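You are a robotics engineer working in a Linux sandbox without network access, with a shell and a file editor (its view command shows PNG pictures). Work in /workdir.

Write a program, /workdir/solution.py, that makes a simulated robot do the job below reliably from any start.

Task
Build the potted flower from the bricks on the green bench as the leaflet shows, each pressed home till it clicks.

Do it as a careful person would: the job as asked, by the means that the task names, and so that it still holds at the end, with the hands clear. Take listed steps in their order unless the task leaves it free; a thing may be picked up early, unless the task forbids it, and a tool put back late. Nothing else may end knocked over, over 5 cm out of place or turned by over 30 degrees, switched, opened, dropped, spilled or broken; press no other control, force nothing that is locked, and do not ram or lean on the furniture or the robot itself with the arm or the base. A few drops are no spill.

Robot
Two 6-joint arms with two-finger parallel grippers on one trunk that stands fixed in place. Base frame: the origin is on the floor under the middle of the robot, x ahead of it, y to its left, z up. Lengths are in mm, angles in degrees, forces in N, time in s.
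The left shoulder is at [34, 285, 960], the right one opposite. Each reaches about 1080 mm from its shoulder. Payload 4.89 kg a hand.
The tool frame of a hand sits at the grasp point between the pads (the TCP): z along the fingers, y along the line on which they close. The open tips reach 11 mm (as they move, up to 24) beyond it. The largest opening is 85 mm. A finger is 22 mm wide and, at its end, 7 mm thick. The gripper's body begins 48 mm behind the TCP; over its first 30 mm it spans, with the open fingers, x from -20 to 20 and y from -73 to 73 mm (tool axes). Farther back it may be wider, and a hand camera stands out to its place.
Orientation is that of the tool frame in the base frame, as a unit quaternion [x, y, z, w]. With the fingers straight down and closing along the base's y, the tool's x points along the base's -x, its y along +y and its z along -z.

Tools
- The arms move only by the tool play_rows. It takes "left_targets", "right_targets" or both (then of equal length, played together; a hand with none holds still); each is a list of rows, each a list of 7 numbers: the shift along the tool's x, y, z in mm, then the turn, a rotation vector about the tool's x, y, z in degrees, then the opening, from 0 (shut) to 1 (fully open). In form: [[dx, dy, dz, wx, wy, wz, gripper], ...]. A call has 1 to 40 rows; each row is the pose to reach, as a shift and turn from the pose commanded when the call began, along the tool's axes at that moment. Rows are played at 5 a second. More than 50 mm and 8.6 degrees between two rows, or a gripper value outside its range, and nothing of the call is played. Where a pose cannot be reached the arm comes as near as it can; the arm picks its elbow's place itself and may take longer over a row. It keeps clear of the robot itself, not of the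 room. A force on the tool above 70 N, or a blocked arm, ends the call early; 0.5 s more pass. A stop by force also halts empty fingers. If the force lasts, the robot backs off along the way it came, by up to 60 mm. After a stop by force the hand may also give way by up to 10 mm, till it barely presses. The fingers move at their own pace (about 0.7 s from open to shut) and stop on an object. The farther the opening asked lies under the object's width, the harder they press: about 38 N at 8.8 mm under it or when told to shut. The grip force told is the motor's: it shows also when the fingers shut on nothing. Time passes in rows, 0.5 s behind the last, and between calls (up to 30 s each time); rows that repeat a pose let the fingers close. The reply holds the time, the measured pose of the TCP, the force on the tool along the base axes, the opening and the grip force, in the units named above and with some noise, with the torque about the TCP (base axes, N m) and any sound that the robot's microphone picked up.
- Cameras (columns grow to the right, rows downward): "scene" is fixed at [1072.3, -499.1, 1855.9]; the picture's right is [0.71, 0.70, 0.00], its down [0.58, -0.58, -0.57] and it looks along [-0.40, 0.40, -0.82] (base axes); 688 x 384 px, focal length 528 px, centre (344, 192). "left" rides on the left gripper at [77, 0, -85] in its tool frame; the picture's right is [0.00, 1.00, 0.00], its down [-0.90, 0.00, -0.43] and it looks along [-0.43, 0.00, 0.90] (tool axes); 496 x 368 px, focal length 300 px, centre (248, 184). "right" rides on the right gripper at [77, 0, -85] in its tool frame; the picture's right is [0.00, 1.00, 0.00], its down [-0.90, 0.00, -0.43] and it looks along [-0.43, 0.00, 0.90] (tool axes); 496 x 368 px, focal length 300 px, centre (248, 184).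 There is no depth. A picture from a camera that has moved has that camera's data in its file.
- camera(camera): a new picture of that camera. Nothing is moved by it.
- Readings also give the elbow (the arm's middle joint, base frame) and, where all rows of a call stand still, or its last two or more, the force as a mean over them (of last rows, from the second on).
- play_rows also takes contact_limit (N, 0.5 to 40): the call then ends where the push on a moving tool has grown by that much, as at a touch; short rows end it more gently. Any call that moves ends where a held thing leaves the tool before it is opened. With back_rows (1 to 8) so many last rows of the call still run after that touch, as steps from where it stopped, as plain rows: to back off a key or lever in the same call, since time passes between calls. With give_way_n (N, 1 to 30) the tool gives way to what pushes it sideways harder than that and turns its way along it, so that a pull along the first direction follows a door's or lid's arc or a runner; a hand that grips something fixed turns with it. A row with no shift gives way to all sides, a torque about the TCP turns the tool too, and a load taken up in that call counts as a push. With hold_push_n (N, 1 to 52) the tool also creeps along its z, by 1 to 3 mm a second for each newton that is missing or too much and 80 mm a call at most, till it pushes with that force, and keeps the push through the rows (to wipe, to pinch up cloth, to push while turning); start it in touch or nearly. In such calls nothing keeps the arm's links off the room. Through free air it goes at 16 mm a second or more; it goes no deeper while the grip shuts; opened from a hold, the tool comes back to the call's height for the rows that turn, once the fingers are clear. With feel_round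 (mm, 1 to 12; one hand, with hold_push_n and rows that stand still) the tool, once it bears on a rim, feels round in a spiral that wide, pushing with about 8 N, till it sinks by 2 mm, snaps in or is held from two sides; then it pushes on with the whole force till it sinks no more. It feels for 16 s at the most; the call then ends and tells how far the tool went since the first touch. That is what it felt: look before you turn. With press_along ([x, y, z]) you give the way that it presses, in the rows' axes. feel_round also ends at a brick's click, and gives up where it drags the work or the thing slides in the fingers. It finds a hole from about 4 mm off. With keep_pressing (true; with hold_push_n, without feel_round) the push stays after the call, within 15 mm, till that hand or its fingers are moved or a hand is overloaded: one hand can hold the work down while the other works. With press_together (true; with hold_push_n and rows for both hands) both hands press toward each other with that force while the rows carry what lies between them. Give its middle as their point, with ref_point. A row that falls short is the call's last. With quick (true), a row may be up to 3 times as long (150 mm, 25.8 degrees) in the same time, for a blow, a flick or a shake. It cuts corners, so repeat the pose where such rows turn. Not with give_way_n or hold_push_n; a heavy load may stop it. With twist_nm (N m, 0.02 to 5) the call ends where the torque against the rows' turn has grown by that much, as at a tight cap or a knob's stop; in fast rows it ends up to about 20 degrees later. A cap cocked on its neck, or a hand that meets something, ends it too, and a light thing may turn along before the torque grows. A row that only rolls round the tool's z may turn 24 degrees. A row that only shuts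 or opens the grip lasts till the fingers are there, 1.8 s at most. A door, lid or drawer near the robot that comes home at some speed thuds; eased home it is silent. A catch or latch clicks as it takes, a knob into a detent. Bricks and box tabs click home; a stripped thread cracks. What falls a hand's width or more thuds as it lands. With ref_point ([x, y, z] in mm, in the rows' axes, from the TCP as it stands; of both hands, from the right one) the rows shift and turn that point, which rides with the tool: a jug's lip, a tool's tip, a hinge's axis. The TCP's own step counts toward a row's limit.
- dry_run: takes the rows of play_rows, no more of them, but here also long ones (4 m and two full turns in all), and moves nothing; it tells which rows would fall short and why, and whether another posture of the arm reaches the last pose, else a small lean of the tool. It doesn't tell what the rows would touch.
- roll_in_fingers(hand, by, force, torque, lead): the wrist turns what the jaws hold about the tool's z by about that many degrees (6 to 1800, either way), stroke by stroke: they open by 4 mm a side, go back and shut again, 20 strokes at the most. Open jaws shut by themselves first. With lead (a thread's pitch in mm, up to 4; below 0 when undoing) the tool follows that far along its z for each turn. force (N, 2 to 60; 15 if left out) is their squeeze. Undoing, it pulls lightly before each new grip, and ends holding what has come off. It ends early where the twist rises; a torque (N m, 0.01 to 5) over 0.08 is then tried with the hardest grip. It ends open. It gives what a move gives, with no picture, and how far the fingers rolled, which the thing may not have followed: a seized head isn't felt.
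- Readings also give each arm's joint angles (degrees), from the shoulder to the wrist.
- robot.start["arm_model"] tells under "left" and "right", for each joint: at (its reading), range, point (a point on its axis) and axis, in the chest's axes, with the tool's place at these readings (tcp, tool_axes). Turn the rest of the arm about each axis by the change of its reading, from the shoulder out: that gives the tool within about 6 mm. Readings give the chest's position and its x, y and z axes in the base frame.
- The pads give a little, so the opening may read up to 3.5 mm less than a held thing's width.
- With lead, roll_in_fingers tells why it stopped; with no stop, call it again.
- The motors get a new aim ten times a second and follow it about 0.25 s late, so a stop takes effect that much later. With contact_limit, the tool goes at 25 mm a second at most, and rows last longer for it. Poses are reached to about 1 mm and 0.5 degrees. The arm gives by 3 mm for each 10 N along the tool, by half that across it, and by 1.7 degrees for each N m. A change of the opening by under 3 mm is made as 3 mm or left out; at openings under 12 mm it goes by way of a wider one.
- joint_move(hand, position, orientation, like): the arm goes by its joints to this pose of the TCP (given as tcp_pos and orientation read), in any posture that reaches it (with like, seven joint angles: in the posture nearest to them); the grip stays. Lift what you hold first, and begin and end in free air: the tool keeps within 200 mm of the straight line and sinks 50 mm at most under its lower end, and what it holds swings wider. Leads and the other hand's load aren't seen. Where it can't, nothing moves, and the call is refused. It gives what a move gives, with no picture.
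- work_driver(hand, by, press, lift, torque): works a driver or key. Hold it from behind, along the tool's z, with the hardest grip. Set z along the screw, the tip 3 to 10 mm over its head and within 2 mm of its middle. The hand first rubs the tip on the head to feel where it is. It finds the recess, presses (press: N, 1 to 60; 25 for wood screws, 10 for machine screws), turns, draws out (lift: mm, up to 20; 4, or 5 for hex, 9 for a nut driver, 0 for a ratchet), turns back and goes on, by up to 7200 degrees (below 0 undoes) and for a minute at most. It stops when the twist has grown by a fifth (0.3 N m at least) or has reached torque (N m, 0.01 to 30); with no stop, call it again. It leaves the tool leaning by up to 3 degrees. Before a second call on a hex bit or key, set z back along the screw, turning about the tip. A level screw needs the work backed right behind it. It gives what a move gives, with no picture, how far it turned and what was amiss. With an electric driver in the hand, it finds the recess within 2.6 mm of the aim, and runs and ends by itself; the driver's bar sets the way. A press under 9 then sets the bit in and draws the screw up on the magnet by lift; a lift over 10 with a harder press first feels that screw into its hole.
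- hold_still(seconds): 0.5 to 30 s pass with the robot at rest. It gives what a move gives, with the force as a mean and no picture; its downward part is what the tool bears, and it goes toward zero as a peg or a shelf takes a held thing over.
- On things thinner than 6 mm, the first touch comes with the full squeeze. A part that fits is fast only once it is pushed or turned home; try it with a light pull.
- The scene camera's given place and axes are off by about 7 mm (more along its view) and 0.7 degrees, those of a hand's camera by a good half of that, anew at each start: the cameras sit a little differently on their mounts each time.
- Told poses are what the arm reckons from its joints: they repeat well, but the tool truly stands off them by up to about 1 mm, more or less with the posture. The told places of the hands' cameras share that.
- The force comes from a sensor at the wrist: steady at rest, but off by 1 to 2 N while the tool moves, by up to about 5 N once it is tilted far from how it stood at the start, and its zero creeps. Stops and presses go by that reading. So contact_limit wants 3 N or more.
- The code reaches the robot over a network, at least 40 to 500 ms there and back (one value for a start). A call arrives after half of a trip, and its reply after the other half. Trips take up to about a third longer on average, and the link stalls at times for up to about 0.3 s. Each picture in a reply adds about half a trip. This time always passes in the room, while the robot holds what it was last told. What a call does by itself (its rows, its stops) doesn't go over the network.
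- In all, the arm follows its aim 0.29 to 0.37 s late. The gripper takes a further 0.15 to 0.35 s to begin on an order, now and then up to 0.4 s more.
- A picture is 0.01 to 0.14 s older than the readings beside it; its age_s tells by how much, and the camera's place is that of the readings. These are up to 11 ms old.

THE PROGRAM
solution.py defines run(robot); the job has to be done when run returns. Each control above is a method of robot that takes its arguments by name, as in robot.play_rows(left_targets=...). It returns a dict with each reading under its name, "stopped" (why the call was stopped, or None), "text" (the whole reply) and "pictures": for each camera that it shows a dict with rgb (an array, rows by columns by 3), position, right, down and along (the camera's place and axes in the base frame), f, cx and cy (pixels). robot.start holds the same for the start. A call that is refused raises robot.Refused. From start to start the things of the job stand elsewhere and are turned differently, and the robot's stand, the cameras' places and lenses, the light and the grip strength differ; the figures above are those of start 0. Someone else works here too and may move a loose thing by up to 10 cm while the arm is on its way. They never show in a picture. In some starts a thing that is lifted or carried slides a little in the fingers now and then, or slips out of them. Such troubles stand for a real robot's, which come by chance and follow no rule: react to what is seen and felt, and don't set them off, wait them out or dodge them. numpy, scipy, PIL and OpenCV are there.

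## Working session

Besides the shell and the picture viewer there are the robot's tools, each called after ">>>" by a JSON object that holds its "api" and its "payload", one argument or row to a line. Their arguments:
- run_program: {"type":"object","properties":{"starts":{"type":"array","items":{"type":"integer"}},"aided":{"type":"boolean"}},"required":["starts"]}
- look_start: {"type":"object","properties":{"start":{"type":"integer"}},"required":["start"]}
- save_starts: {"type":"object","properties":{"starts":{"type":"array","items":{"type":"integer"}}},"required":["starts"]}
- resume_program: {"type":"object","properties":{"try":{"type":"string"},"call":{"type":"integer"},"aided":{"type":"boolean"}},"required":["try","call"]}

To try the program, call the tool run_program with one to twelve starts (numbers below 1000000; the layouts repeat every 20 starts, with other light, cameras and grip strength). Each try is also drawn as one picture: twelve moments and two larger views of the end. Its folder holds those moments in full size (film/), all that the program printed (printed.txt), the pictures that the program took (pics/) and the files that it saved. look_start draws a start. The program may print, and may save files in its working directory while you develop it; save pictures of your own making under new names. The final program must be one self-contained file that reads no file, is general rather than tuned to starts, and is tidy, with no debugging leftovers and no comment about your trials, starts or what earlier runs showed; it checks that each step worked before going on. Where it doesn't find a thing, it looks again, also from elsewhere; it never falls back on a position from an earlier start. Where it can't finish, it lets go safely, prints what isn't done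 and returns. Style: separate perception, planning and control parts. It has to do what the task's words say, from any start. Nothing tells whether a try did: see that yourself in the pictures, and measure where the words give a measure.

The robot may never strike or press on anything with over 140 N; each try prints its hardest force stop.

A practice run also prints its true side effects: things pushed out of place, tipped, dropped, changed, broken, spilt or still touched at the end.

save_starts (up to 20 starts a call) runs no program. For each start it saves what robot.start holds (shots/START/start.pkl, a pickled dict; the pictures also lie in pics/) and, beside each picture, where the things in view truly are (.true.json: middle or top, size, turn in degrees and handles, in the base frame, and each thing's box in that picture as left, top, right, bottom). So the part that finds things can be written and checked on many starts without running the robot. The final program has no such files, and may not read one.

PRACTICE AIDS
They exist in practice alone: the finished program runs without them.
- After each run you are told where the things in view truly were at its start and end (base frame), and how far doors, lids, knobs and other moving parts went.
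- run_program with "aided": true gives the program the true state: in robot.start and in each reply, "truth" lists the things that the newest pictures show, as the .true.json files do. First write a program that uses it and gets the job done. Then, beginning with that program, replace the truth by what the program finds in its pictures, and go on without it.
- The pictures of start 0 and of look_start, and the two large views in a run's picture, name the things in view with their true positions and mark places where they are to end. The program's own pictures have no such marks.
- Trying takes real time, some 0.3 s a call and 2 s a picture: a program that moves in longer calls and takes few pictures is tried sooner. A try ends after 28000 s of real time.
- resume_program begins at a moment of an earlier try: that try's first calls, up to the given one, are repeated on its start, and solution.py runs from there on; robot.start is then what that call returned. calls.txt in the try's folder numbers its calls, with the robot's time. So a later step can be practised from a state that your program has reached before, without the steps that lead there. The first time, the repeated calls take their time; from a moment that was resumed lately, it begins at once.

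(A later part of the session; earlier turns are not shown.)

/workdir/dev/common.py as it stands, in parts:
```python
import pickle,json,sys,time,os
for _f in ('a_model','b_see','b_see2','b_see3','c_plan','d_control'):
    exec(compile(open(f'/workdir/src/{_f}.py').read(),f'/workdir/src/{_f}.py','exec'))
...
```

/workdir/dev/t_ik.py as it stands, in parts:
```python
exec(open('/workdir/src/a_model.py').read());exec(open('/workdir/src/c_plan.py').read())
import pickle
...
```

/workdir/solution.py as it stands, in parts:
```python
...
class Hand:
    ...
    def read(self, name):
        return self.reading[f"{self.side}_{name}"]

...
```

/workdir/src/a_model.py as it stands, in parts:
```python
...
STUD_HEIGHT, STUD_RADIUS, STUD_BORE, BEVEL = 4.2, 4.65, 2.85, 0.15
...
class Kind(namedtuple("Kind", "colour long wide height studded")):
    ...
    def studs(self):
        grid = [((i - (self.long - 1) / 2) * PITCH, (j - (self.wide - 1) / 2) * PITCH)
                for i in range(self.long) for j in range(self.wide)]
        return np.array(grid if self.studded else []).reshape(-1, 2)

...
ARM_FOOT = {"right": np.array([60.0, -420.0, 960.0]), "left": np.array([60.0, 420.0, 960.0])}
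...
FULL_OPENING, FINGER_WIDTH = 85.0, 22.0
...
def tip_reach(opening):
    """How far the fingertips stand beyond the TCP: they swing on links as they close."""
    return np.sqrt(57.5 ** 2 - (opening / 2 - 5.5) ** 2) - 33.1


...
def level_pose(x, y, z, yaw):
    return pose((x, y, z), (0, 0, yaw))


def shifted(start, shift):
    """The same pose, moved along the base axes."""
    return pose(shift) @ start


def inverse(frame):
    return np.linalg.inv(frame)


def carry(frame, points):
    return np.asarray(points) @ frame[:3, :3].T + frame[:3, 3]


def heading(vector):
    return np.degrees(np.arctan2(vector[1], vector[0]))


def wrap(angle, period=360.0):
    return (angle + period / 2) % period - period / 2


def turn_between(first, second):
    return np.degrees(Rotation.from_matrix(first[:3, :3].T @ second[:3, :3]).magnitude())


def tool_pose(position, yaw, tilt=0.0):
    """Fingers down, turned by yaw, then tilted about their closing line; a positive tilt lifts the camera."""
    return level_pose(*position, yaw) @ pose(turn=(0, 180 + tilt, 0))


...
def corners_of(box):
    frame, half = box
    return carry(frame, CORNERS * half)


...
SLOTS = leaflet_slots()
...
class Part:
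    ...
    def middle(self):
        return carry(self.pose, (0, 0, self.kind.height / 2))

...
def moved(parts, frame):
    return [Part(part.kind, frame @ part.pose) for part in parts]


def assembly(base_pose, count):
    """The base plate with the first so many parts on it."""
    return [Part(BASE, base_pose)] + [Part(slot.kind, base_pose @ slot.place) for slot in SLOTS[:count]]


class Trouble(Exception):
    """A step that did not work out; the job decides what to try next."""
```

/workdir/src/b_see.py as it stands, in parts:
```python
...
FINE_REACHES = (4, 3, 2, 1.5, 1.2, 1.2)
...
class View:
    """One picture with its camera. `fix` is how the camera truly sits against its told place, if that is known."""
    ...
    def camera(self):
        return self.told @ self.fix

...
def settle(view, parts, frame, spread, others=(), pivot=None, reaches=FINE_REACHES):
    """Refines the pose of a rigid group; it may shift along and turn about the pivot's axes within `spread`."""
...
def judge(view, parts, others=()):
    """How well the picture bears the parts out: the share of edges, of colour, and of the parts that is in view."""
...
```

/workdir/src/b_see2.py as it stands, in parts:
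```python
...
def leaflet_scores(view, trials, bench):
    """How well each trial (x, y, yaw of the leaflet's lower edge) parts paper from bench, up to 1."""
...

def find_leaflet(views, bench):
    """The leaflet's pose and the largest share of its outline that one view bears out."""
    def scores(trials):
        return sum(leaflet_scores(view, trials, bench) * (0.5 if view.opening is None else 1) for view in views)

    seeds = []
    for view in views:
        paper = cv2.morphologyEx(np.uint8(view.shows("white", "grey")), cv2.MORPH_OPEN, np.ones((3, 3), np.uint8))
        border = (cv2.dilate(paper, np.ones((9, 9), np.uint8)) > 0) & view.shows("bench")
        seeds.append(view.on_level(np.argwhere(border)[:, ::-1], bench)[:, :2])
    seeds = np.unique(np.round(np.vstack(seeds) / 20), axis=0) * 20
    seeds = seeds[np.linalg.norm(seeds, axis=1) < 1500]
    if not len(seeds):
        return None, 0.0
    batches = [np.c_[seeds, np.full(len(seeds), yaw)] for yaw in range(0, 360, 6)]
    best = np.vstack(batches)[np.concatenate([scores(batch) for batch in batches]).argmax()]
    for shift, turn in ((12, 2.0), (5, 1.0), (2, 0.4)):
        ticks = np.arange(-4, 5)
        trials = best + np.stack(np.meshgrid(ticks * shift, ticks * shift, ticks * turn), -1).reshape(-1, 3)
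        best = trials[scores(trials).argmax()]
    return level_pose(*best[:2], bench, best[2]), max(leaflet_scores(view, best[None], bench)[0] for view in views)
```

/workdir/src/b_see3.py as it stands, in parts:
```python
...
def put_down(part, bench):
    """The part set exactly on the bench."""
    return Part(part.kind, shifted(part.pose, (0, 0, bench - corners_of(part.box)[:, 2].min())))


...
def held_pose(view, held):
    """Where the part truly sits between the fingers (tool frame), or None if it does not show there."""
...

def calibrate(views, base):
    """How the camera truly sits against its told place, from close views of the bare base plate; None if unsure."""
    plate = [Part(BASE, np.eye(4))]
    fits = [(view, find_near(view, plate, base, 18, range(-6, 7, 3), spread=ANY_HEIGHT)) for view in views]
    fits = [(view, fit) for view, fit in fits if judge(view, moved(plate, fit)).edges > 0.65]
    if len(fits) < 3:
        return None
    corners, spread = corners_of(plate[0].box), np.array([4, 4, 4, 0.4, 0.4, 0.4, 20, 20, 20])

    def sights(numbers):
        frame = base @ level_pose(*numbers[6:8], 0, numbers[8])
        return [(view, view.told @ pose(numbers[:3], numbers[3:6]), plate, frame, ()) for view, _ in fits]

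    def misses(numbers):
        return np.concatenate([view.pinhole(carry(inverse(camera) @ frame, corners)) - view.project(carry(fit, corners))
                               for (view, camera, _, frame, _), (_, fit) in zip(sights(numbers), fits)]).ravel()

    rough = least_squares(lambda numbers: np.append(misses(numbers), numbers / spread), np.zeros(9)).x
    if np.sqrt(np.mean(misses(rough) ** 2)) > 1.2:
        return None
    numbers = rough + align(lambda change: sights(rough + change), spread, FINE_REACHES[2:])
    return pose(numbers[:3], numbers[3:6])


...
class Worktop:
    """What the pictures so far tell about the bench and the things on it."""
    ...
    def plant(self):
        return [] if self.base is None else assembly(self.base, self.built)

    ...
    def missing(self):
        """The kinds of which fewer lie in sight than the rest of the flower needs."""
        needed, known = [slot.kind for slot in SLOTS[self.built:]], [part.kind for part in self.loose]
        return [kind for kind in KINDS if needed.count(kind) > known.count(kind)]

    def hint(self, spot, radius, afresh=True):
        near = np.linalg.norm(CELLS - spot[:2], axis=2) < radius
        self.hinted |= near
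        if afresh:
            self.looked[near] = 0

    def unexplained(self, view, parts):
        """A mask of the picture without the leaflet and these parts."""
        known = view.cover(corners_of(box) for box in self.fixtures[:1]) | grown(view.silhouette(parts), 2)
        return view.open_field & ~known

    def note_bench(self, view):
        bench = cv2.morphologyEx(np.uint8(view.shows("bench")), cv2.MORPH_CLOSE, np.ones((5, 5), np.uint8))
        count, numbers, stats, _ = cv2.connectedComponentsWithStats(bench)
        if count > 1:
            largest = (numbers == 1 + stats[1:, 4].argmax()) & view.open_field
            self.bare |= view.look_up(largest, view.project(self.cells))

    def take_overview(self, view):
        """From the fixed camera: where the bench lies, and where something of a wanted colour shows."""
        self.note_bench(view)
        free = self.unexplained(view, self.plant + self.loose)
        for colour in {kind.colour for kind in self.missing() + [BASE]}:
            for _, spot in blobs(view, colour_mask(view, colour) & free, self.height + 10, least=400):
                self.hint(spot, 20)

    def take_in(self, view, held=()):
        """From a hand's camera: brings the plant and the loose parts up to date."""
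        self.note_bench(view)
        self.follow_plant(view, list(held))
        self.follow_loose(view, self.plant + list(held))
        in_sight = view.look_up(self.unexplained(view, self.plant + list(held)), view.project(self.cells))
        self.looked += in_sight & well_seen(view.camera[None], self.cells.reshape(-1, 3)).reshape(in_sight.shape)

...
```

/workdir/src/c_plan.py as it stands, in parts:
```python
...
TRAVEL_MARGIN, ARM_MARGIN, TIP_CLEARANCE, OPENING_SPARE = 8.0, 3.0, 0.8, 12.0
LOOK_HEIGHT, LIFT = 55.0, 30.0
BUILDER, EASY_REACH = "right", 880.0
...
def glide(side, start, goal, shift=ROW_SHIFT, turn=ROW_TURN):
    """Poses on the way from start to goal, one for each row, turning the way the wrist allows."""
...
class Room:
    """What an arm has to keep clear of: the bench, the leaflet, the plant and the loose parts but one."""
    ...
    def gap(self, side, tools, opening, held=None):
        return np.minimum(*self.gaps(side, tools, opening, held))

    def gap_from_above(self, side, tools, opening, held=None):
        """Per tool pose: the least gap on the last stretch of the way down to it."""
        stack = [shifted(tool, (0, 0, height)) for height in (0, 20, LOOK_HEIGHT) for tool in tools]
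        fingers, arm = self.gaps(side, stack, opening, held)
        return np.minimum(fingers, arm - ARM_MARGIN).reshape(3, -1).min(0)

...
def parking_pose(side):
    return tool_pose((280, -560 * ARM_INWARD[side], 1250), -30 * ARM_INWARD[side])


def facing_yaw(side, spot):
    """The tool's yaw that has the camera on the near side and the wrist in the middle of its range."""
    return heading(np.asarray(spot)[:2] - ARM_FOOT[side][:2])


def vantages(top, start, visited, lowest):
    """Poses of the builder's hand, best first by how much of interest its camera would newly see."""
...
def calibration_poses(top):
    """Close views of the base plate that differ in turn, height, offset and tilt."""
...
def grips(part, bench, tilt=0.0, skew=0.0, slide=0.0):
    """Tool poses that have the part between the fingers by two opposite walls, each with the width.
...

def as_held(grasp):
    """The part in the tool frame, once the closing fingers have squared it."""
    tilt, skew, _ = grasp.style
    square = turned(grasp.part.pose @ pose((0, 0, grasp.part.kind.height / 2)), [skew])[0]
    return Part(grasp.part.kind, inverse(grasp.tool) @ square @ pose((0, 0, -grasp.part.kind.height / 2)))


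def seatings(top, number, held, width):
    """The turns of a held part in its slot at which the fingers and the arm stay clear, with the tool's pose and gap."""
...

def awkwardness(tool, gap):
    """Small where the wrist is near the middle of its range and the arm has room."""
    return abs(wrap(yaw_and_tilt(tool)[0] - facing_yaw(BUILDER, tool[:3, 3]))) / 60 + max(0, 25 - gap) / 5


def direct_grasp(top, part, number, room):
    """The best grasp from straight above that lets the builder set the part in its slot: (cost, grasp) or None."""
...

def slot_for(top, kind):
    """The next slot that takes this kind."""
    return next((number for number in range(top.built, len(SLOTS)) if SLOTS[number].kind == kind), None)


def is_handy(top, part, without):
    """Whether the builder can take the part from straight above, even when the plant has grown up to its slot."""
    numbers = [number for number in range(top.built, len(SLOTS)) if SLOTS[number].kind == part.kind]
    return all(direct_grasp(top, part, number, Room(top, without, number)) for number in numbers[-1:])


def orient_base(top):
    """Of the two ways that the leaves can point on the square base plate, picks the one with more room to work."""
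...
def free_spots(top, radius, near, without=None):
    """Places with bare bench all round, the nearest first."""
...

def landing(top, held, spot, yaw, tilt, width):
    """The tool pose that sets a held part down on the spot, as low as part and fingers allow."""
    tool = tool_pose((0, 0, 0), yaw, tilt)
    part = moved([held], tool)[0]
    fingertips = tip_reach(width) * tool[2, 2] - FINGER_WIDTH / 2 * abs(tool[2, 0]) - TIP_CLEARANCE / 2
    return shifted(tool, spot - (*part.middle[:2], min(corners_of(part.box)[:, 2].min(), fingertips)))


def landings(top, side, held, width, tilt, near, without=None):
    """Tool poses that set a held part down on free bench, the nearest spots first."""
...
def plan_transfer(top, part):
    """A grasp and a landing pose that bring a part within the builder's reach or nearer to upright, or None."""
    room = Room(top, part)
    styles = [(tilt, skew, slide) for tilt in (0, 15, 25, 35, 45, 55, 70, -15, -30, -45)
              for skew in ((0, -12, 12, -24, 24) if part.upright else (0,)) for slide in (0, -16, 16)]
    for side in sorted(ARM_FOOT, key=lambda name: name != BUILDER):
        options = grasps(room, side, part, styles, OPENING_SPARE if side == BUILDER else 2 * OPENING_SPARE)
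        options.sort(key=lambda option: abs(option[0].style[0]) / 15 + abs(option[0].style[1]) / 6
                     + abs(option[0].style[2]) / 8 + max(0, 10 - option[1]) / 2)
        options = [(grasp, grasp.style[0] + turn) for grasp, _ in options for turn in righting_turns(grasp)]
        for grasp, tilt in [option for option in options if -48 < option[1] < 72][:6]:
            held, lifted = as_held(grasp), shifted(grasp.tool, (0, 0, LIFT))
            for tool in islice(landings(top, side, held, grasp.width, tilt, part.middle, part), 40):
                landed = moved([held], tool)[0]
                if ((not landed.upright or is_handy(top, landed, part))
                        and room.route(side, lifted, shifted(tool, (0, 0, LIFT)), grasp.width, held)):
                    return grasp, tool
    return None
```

```bash
cd /workdir; cat > src/d_control.py <<'E'


# ======================================================================================================
# Control
# ======================================================================================================

TOUCH = 5.0
PUSHES = (8, 13, 19, 25, 32, 40)


class Hand:
    """One arm. Every move is reckoned from the measured pose, so errors do not add up."""

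    def __init__(self, robot, side):
        self.robot, self.side = robot, side
        self.reading = robot.start
        self.asked_opening = FULL_OPENING
        self.camera_fix = None
        self.clicks = 0

    @property
    def pose(self):
        tool = pose(self.reading[f"{self.side}_tcp_pos"])
        tool[:3, :3] = Rotation.from_quat(self.reading[f"{self.side}_orientation"]).as_matrix()
        return tool

    @property
    def opening(self):
        return self.reading[f"{self.side}_width"]

    def note(self, reply):
        self.reading = reply
        self.clicks += "click" in str(reply.get("heard", ""))
        return reply

    def view(self):
        picture = self.note_sound(self.robot.camera(camera=self.side))["pictures"][self.side]
        return View(picture, self.camera_fix, self.opening)

    def note_sound(self, reply):
        return reply

    def as_seen_in(self, view, tool):
        """The pose to ask for so that the tool stands as planned against the things in a view just taken."""
        return self.pose @ inverse(view.tool) @ tool

    def play(self, tools, opening=None, **options):
        """Plays one row for each pose; tells why the call was stopped, or None."""
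        if opening is not None:
            self.asked_opening = float(np.clip(opening, 0, FULL_OPENING))
        steps = inverse(self.pose) @ np.array(tools)
        turns = Rotation.from_matrix(steps[:, :3, :3]).as_rotvec(degrees=True)
        rows = np.c_[steps[:, :3, 3], turns, np.full(len(steps), self.asked_opening / FULL_OPENING)].round(4)
        try:
            return self.note(self.robot.play_rows(**{f"{self.side}_targets": rows.tolist()}, **options))["stopped"]
        except self.robot.Refused as refusal:
            raise Trouble(f"a move was refused: {refusal}") from refusal

    def follow(self, tools, opening=None, within=3.0):
        """Goes through free air and comes to rest at the last pose."""
        goal, tools = tools[-1], list(tools)
        for _ in range(2):
            while tools:
                count = next((i for i, tool in enumerate(tools) if i == 38 or turn_between(self.pose, tool) > 160),
                             len(tools))
                leg, tools = tools[:count], tools[count:]
                stopped = self.play(leg + [leg[-1]] * 2, opening)
                if stopped:
                    raise Trouble(f"the {self.side} arm was stopped: {stopped}")
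            if distance(self.pose, goal) <= within and turn_between(self.pose, goal) < 1:
                return
            tools = glide(self.side, self.pose, goal)
        if distance(self.pose, goal) > 6 or turn_between(self.pose, goal) > 3:
            raise Trouble(f"the {self.side} arm fell short of its goal")

    def move(self, goal, opening=None, within=3.0):
        self.follow(glide(self.side, self.pose, goal, 25.0), opening, within)

    def rise(self, height):
        self.move(shifted(self.pose, (0, 0, height)))

    def feel(self, goal, limit=TOUCH):
        """Goes slowly toward the goal; tells whether a touch ended the move."""
        return bool(self.play(glide(self.side, self.pose, goal, 3.0), contact_limit=limit))

    def set_fingers(self, opening):
        self.play([self.pose] * 3, opening)

    def push(self, force):
        self.play([self.pose] * 6, hold_push_n=force)

    def press_home(self, seat_height, entry):
        """Pushes harder and harder till it clicks, then eases off; gives up on a part that rests above `entry`."""
        clicks = self.clicks
        for force in PUSHES:
            self.push(force)
            left = self.pose[2, 3] - seat_height
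            if self.clicks > clicks or left < -2.5 or (left > entry and force > PUSHES[0]):
                break
        self.push(1)
        return self.clicks > clicks

    def rest(self, seconds):
        self.note(self.robot.hold_still(seconds=seconds))
E
python3 - <<'E'
s=open('/workdir/src/d_control.py').read()
s=s.replace('''        picture = self.note_sound(self.robot.camera(camera=self.side))["pictures"][self.side]
        return View(picture, self.camera_fix, self.opening)

    def note_sound(self, reply):
        return reply
''','''        return View(self.robot.camera(camera=self.side)["pictures"][self.side], self.camera_fix, self.opening)
''')
open('/workdir/src/d_control.py','w').write(s)
s=open('/workdir/src/a_model.py').read()
s=s.replace('''def turn_between(''','''def distance(first, second):
    return np.linalg.norm(first[:3, 3] - second[:3, 3])


def turn_between(''')
open('/workdir/src/a_model.py','w').write(s)
s=open('/workdir/src/c_plan.py').read()
s=s.replace("for slide in (0, -16, 16)]","for slide in (0, -16, 16, -32, 32)]")
s=s.replace('''def as_held(grasp):''','''def regrasp(top, grasp):
    """The same grasp on the part as the newest picture shows it, or None if it is no longer about there."""
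    again = [grasp._replace(part=part, tool=tool) for part in top.fresh if part.kind == grasp.part.kind
             and abs(part.pose[2, 2] - grasp.part.pose[2, 2]) < 0.1
             for tool, width in grips(part, top.height, *grasp.style)
             if width == grasp.width and distance(tool, grasp.tool) < 12 and turn_between(tool, grasp.tool) < 12]
    if again and Room(top, again[0].part).gap_from_above(grasp.side, [again[0].tool], grasp.opening)[0] > -0.5:
        return again[0]
    return None


def as_held(grasp):''')
open('/workdir/src/c_plan.py','w').write(s)
s=open('/workdir/src/b_see3.py').read()
s=s.replace('''def calibrate(''','''def seat_pose(view, top, held):
    """Where the next part belongs, fitted with most weight on the studs right under it."""
    seat, model = top.base @ SLOTS[top.built].place, assembly(np.eye(4), top.built)
    frame = settle(view, model, top.base, (1, 1, 0.4, 0.3, 0.3, 1), held, pose(seat[:3, 3]), FINE_REACHES[2:])
    seat = frame @ SLOTS[top.built].place
    return level_pose(*seat[:3, 3], heading(seat[:3, 0]))


def calibrate(''')
open('/workdir/src/b_see3.py','w').write(s)
E
cat > src/e_job.py <<'E'


# ======================================================================================================
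# The job
# ======================================================================================================

ABOVE_LEAFLET = 340.0
HOVER = STUD_HEIGHT + 1.6
NUDGES = [(0, 0), (0, 0), (0.9, 0), (-0.9, 0), (0, 0.9), (0, -0.9)]
MOST_TROUBLES, MOST_ROUNDS = 10, 30


class Job:
    def __init__(self, robot):
        self.robot = robot
        self.top = Worktop()
        self.hands = {side: Hand(robot, side) for side in ARM_FOOT}
        self.hand = self.hands[BUILDER]
        self.held, self.held_width = None, 0.0
        self.views = []

    # Moving and looking

    def route(self, goal, opening=None):
        widest = max(self.hand.opening, opening or 0)
        return Room(self.top).route(self.hand.side, self.hand.pose, goal, widest, self.held)

    def travel(self, goal, opening=None):
        way = self.route(goal, opening)
        if way is None:
            raise Trouble("there is no clear way to the next place")
        self.hand.follow(way, opening)

    def switch_to(self, side):
        if side != self.hand.side:
            self.travel(parking_pose(self.hand.side))
            self.hand = self.hands[side]

    def look(self):
        view, in_view = self.hand.view(), []
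        if self.held:
            found = held_pose(view, self.held)
            self.held = self.held if found is None else Part(self.held.kind, found)
            self.held_is_seen = found is not None
            in_view = moved([self.held], view.tool)
        self.top.take_in(view, in_view)
        if self.views is not None:
            self.views.append(view)
        return view

    def overview(self):
        return View(self.robot.camera(camera="scene")["pictures"]["scene"])

    def search(self, is_found, lowest=0.0):
        """Looks from one place after another till the test holds; tells whether it came to hold."""
        visited = []
        for count in range(14):
            if is_found():
                return True
            self.switch_to(BUILDER)
            if count in (4, 9):
                self.travel(parking_pose(BUILDER))
                self.top.take_overview(self.overview())
            opening = None if self.held else FULL_OPENING
            goal = next((tool for tool in vantages(self.top, self.hand.pose, visited, lowest)
                         if Room(self.top).gap(BUILDER, [tool], FULL_OPENING)[0] > 15 and self.route(tool, opening)), None)
            if goal is None:
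                break
            self.travel(goal, opening)
            visited.append(goal)
            self.look()
        return is_found()

    # Getting ready

    def prepare(self):
        top = self.top
        for hand in self.hands.values():
            parked = parking_pose(hand.side)
            hand.rise(max(0.0, parked[2, 3] - 80 - hand.pose[2, 3]))
            hand.follow(glide(hand.side, hand.pose, parked), FULL_OPENING)
        overview = self.overview()
        self.views.append(overview)
        top.note_bench(overview)
        if not self.search(lambda: self.place_leaflet(0.5 if len(self.views) < 5 else 0.25), top.height + ABOVE_LEAFLET):
            print("The leaflet is nowhere in sight.")
        top.take_overview(overview)
        for attempt in range(4):
            try:
                if self.search(lambda: top.base is not None) and self.calibrate_camera():
                    break
            except Trouble as trouble:
                print(f"While getting ready: {trouble}")
                self.hand.rise(LOOK_HEIGHT)
            top.base = None
            top.looked[:] = 0
        else:
            raise Trouble("the base plate could not be seen well enough")
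        top.loose, top.looked[:] = [], 0
        self.views[1:] = [View(view.picture, self.hand.camera_fix, view.opening) for view in self.views[1:]]
        for view in self.views[1:]:
            top.take_in(view)
        self.search(lambda: not top.missing())
        if self.place_leaflet(0.25) and max(leaflet_share(view, top.leaflet) for view in self.views[1:]) > 0.15:
            top.leaflet_margin = np.array([20.0, 7.0, 10.0])
        self.views = None
        orient_base(top)

    def place_leaflet(self, least_share):
        leaflet, share = find_leaflet(self.views, self.top.height)
        if share > least_share:
            self.top.leaflet = leaflet
        return share > least_share

    def calibrate_camera(self):
        """Feels the bench's height, then learns from close views of the base plate how the camera sits."""
        top, hand, views = self.top, self.hand, []
        for tool in calibration_poses(top):
            if self.route(tool, FULL_OPENING):
                self.travel(tool, FULL_OPENING)
                views.append(self.look())
        if not top.plant_is_fresh:
            return False
        self.feel_bench()
        hand.camera_fix = calibrate(views, top.base)
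        return hand.camera_fix is not None

    def feel_bench(self):
        top, hand = self.top, self.hand
        for spot in free_spots(top, 40, top.base[:3, 3])[:200]:
            tool = tool_pose(spot + (0, 0, tip_reach(0)), facing_yaw(BUILDER, spot))
            above = shifted(tool, (0, 0, LOOK_HEIGHT))
            if Room(top).gap_from_above(BUILDER, [tool], 0)[0] > 15 and self.route(above):
                self.travel(above, 0)
                if not hand.feel(shifted(tool, (0, 0, -LIFT))):
                    raise Trouble("the fingers did not meet the bench")
                top.set_height(hand.pose[2, 3] - tip_reach(hand.opening))
                hand.rise(LOOK_HEIGHT)
                return
        raise Trouble("there is no bare spot to feel the bench on")

    # Handling parts

    def pick(self, grasp):
        """Takes a part off the bench, after a last look at it from close by."""
        self.switch_to(grasp.side)
        hand = self.hand
        self.travel(shifted(grasp.tool, (0, 0, LOOK_HEIGHT)), grasp.opening)
        view = self.look()
        planned, grasp = grasp, regrasp(self.top, grasp)
        if grasp is None:
            self.top.doubt(planned.part)
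            raise Trouble(f"the {planned.part.kind} is not where it was")
        tool = hand.as_seen_in(view, grasp.tool)
        lengthening = (tip_reach(grasp.width) - tip_reach(hand.opening)) * -tool[2, 2]
        hand.move(shifted(tool, (0, 0, 24)), within=0.8)
        if fingertip_height(grasp.tool, grasp.width) < self.top.height + 2:
            expected = tool[2, 3] - lengthening - TIP_CLEARANCE
            if not hand.feel(shifted(tool, (0, 0, -7 - lengthening))) or abs(hand.pose[2, 3] - expected) > 3.5:
                self.top.doubt(grasp.part)
                raise Trouble(f"the fingers did not reach the bench beside the {grasp.part.kind}")
            hand.move(shifted(tool, (0, 0, hand.pose[2, 3] - expected)), within=0.4)
        elif hand.feel(tool):
            self.top.doubt(grasp.part)
            raise Trouble(f"a finger met something on the way down to the {grasp.part.kind}")
        hand.set_fingers(0)
        if abs(hand.opening - grasp.width + 1) > 3:
            hand.set_fingers(grasp.opening)
            self.top.doubt(grasp.part)
            raise Trouble(f"the fingers did not close on the {grasp.part.kind}")
        self.held, self.held_width = as_held(grasp), grasp.width
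        self.top.loose.remove(grasp.part)
        hand.rise(LIFT)

    def let_go(self):
        self.hand.set_fingers(self.held_width + OPENING_SPARE)
        self.held = None

    def set_down(self, tool):
        """Sets the held part down on the bench with the tool about at this pose."""
        hand = self.hand
        self.travel(shifted(tool, (0, 0, LIFT)))
        hand.feel(shifted(tool, (0, 0, -4)))
        part = moved([self.held], hand.pose)[0]
        self.let_go()
        self.top.hint(part.middle, 80)
        if part.upright:
            self.top.loose.append(put_down(part, self.top.height))
        hand.rise(LOOK_HEIGHT)
        self.look()

    def put_aside(self):
        hand, held = self.hand, self.held
        tilt = np.degrees(np.arctan2(held.pose[0, 2], -held.pose[2, 2]))
        tilt = tilt if abs(tilt) < 50 else wrap(tilt, 90)
        near = np.append(hand.pose[:2, 3], self.top.height)
        tool = next((tool for tool in islice(landings(self.top, hand.side, held, self.held_width, tilt, near), 60)
                     if self.route(shifted(tool, (0, 0, LIFT)))), None)
        if tool is None:
            raise Trouble(f"there is no place to put the {held.kind} down")
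        self.set_down(tool)

    def aim(self):
        """Brings the held part over its slot and looks; gives the tool's pose with the part pressed home."""
        top, hand = self.top, self.hand
        for _ in range(5):
            options = seatings(top, top.built, self.held, self.held_width)
            if not options:
                raise Trouble(f"the {self.held.kind} cannot be set in as it is held")
            turn, tool, _ = min(options, key=lambda option: awkwardness(*option[1:])
                                + turn_between(hand.pose, option[1]) / 150)
            self.travel(shifted(tool, (0, 0, LIFT)))
            view = self.look()
            if not self.held_is_seen or not is_held_square(self.held):
                raise Trouble(f"the {self.held.kind} has slid in the fingers")
            if top.plant_is_fresh:
                seated = seat_pose(view, top, moved([self.held], view.tool)) @ turn @ inverse(self.held.pose)
                if distance(seated, tool) < 6 and turn_between(seated, tool) < 4:
                    return hand.as_seen_in(view, seated)
            elif not self.search(lambda: top.plant_is_fresh):
                break
        raise Trouble("the plant cannot be made out")

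    def lower_onto_studs(self, seated):
        """Comes down beside any neighbour, closes up to it and goes on till the part rests on or over the studs."""
        hand, aside = self.hand, neighbour_clearance(self.top)
        if aside.any():
            hand.move(shifted(seated, aside + (0, 0, self.held.kind.top + 2)))
            if hand.feel(shifted(seated, aside + (0, 0, HOVER))):
                raise Trouble("the part met something over its slot")
        else:
            hand.move(shifted(seated, (0, 0, HOVER + 8)))
            if hand.feel(shifted(seated, (0, 0, HOVER))):
                raise Trouble("the part met something over its slot")
        hand.move(shifted(seated, (0, 0, HOVER)), within=0.25)
        if not hand.feel(shifted(seated, (0, 0, -2)), 4):
            raise Trouble("the part met no studs")

    def press_with_fingertips(self, seated):
        """For a part that slides between the pads before it clicks: lets go of it and presses on its top."""
        hand, kind = self.hand, self.held.kind
        on_top = shifted(seated, carry(seated @ self.held.pose, (0, 0, kind.top + tip_reach(0))) - seated[:3, 3])
        self.let_go()
        hand.move(shifted(on_top, (0, 0, 14)))
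        hand.set_fingers(0)
        if hand.feel(shifted(on_top, (0, 0, -2))):
            hand.press_home(on_top[2, 3], HOVER)
        return hand.pose[2, 3] - on_top[2, 3] < 1.2

    def set_in(self):
        """Presses the held part home in the next slot."""
        top, hand, kind = self.top, self.hand, self.held.kind
        for attempt, nudge in enumerate(NUDGES):
            seated = self.aim() @ pose((*nudge, 0))
            entry = STUD_HEIGHT - 0.35 + 0.15 * attempt
            clicks = hand.clicks
            self.lower_onto_studs(seated)
            first = hand.pose[2, 3] - seated[2, 3]
            if hand.clicks > clicks or hand.press_home(seated[2, 3], entry):
                print(f"   try {attempt} first {first:.1f} end {(hand.pose - seated)[:3, 3].round(1)} held {self.held.pose[:3, 3].round(1)}")
                self.let_go()
                break
            print(f"   try {attempt} first {first:.1f} end {(hand.pose - seated)[:3, 3].round(1)} FAILED")
            if hand.pose[2, 3] - seated[2, 3] < entry:
                if not self.press_with_fingertips(seated):
                    raise Trouble(f"the {kind} does not go home")
                break
            hand.rise(LIFT - STUD_HEIGHT)
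        else:
            raise Trouble(f"the {kind} does not find the studs")
        top.built += 1
        hand.move(shifted(seated, (0, 0, LOOK_HEIGHT)))
        view = self.look()
        match = judge(view, top.plant[-1:], top.plant[:-1])
        print(f"Step {SLOTS[top.built - 1].step}: the {kind} is pressed home. {top.plant_is_fresh} {match.edges:.2f} {match.colour:.2f}")

    # The order of work

    def advance(self, may_tidy):
        """Does the next useful thing: looks for parts, brings an awkward one to hand, or sets one in."""
        top, kind = self.top, SLOTS[self.top.built].kind
        if kind in top.missing() or may_tidy:
            self.search(lambda: not top.missing())
        candidates = [part for part in top.loose if part.kind == kind]
        options = [option for part in candidates if (option := direct_grasp(top, part, top.built, Room(top, part)))]
        awkward = [part for part in top.loose if may_tidy and not is_handy(top, part, part)]
        for part in awkward + ([] if options else candidates):
            plan = plan_transfer(top, part)
            if plan:
                print(f"Moving the {part.kind} to where it is easier to take. {plan[0].side} {plan[0].style} {part.middle.round()} {plan[1][:3, 3].round()}")
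                self.pick(plan[0])
                self.set_down(plan[1])
                return
        if not options:
            raise Trouble(f"no {kind} can be taken")
        self.pick(min(options, key=lambda option: option[0])[1])
        self.set_in()

    def recover(self):
        """Leaves the hand empty and in free air."""
        hand = self.hand
        hand.rest(1.0)
        if self.held and hand.opening < self.held_width - 5:
            print(f"The {self.held.kind} has slipped out of the fingers. {hand.pose[:3, 3].round()}")
            self.top.hint(hand.pose[:3, 3], 150)
            self.held = None
        if Room(self.top).gap(hand.side, [hand.pose], hand.opening, self.held)[0] < 20 or hand.pose[2, 3] < self.top.height + 60:
            hand.rise(LIFT)
        if self.held:
            self.put_aside()

    def build(self):
        top = self.top
        self.prepare()
        while top.built < len(SLOTS):
            built, troubles = top.built, 0
            for count in range(MOST_ROUNDS):
                try:
                    if troubles and self.needs_recovery:
                        self.recover()
                    self.needs_recovery = False
                    self.advance(may_tidy=troubles < MOST_TROUBLES / 2 and count < MOST_ROUNDS / 2)
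                except Trouble as trouble:
                    print(f"Trying again: {trouble}.")
                    troubles += 1
                    self.needs_recovery = True
                if top.built != built or troubles == MOST_TROUBLES:
                    break
            if top.built == built:
                raise Trouble(f"the {SLOTS[built].kind} of step {SLOTS[built].step} could not be set in")

    def withdraw(self):
        for step in (self.recover, lambda: self.travel(parking_pose(self.hand.side))):
            try:
                step()
            except Trouble as trouble:
                print(f"While withdrawing: {trouble}.")


def run(robot):
    job = Job(robot)
    try:
        job.build()
        print("The potted flower is built.")
    except Trouble as trouble:
        left = ", ".join(f"{slot.kind} (step {slot.step})" for slot in SLOTS[job.top.built:])
        print(f"Not finished: {trouble}. Still to be set in: {left}.")
    job.withdraw()
E
python3 - <<'E'
s=open('/workdir/src/c_plan.py').read()
s=s.replace('''def landing(top, held, spot, yaw, tilt, width):''','''def fingertip_height(tool, opening):
    """The height of the fingers' lowest corner."""
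    return tool[2, 3] + tip_reach(opening) * tool[2, 2] - FINGER_WIDTH / 2 * abs(tool[2, 0])


def landing(held, spot, yaw, tilt, width):''')
s=s.replace('''    fingertips = tip_reach(width) * tool[2, 2] - FINGER_WIDTH / 2 * abs(tool[2, 0]) - TIP_CLEARANCE / 2
    return shifted(tool, spot - (*part.middle[:2], min(corners_of(part.box)[:, 2].min(), fingertips)))''','''    lowest = min(corners_of(part.box)[:, 2].min(), fingertip_height(tool, width))
    return shifted(tool, spot - (*part.middle[:2], lowest))''')
s=s.replace("landing(top, held, spot,","landing(held, spot,")
s=s.replace('''def awkwardness(''','''def is_held_square(held):
    """Whether the part sits so in the fingers that a push along them goes straight through its middle."""
    return -held.pose[2, 2] > np.cos(np.radians(4)) and abs(held.middle[0]) < 6


def neighbour_clearance(top):
    """A small level shift away from a part of the same layer that is already in place."""
    slot, before = SLOTS[top.built], SLOTS[top.built - 1]
    away = top.base[:3, :3] @ slot.place[:3, 3] * (1, 1, 0)
    return 1.5 * away / np.linalg.norm(away) if before.step == slot.step else np.zeros(3)


def awkwardness(''')
s=s.replace('''def slot_for(top, kind):
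    """The next slot that takes this kind."""
    return next((number for number in range(top.built, len(SLOTS)) if SLOTS[number].kind == kind), None)


''','')
open('/workdir/src/c_plan.py','w').write(s)
s=open('/workdir/src/b_see2.py').read()
s=s.replace('''def find_leaflet(''','''def leaflet_share(view, leaflet):
    return leaflet_scores(view, np.array([[*leaflet[:2, 3], heading(leaflet[:3, 0])]]), leaflet[2, 3])[0]


def find_leaflet(''')
s=s.replace('''    return level_pose(*best[:2], bench, best[2]), max(leaflet_scores(view, best[None], bench)[0] for view in views)''','''    leaflet = level_pose(*best[:2], bench, best[2])
    return leaflet, max(leaflet_share(view, leaflet) for view in views)''')
open('/workdir/src/b_see2.py','w').write(s)
s=open('/workdir/src/b_see3.py').read()
s=s.replace('''    def unexplained(self''','''    def doubt(self, part):
        """Forgets a part that was not as expected, so that it is looked for afresh."""
        self.loose = [other for other in self.loose if other is not part]
        self.hint(part.middle, 130)

    def set_height(self, height):
        lift = pose((0, 0, height - self.height))
        self.height, self.base, self.loose = height, lift @ self.base, moved(self.loose, lift)

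    def unexplained(self''')
open('/workdir/src/b_see3.py','w').write(s)
E
sed -i "s/'d_control')/'d_control','e_job')/" dev/common.py
cat > dev/make.sh <<'E'
#!/bin/bash
cd /workdir; cat src/a_model.py src/b_see.py src/b_see2.py src/b_see3.py src/c_plan.py src/d_control.py src/e_job.py "$@" > solution.py; python3 -c "import ast;ast.parse(open('solution.py').read())"; wc -l solution.py
E
chmod +x dev/make.sh; dev/make.sh dev/wrap.py; python3 -m pyflakes solution.py 2>&1 | head
```

```text
1725 solution.py
python3.13: No module named pyflakes
```

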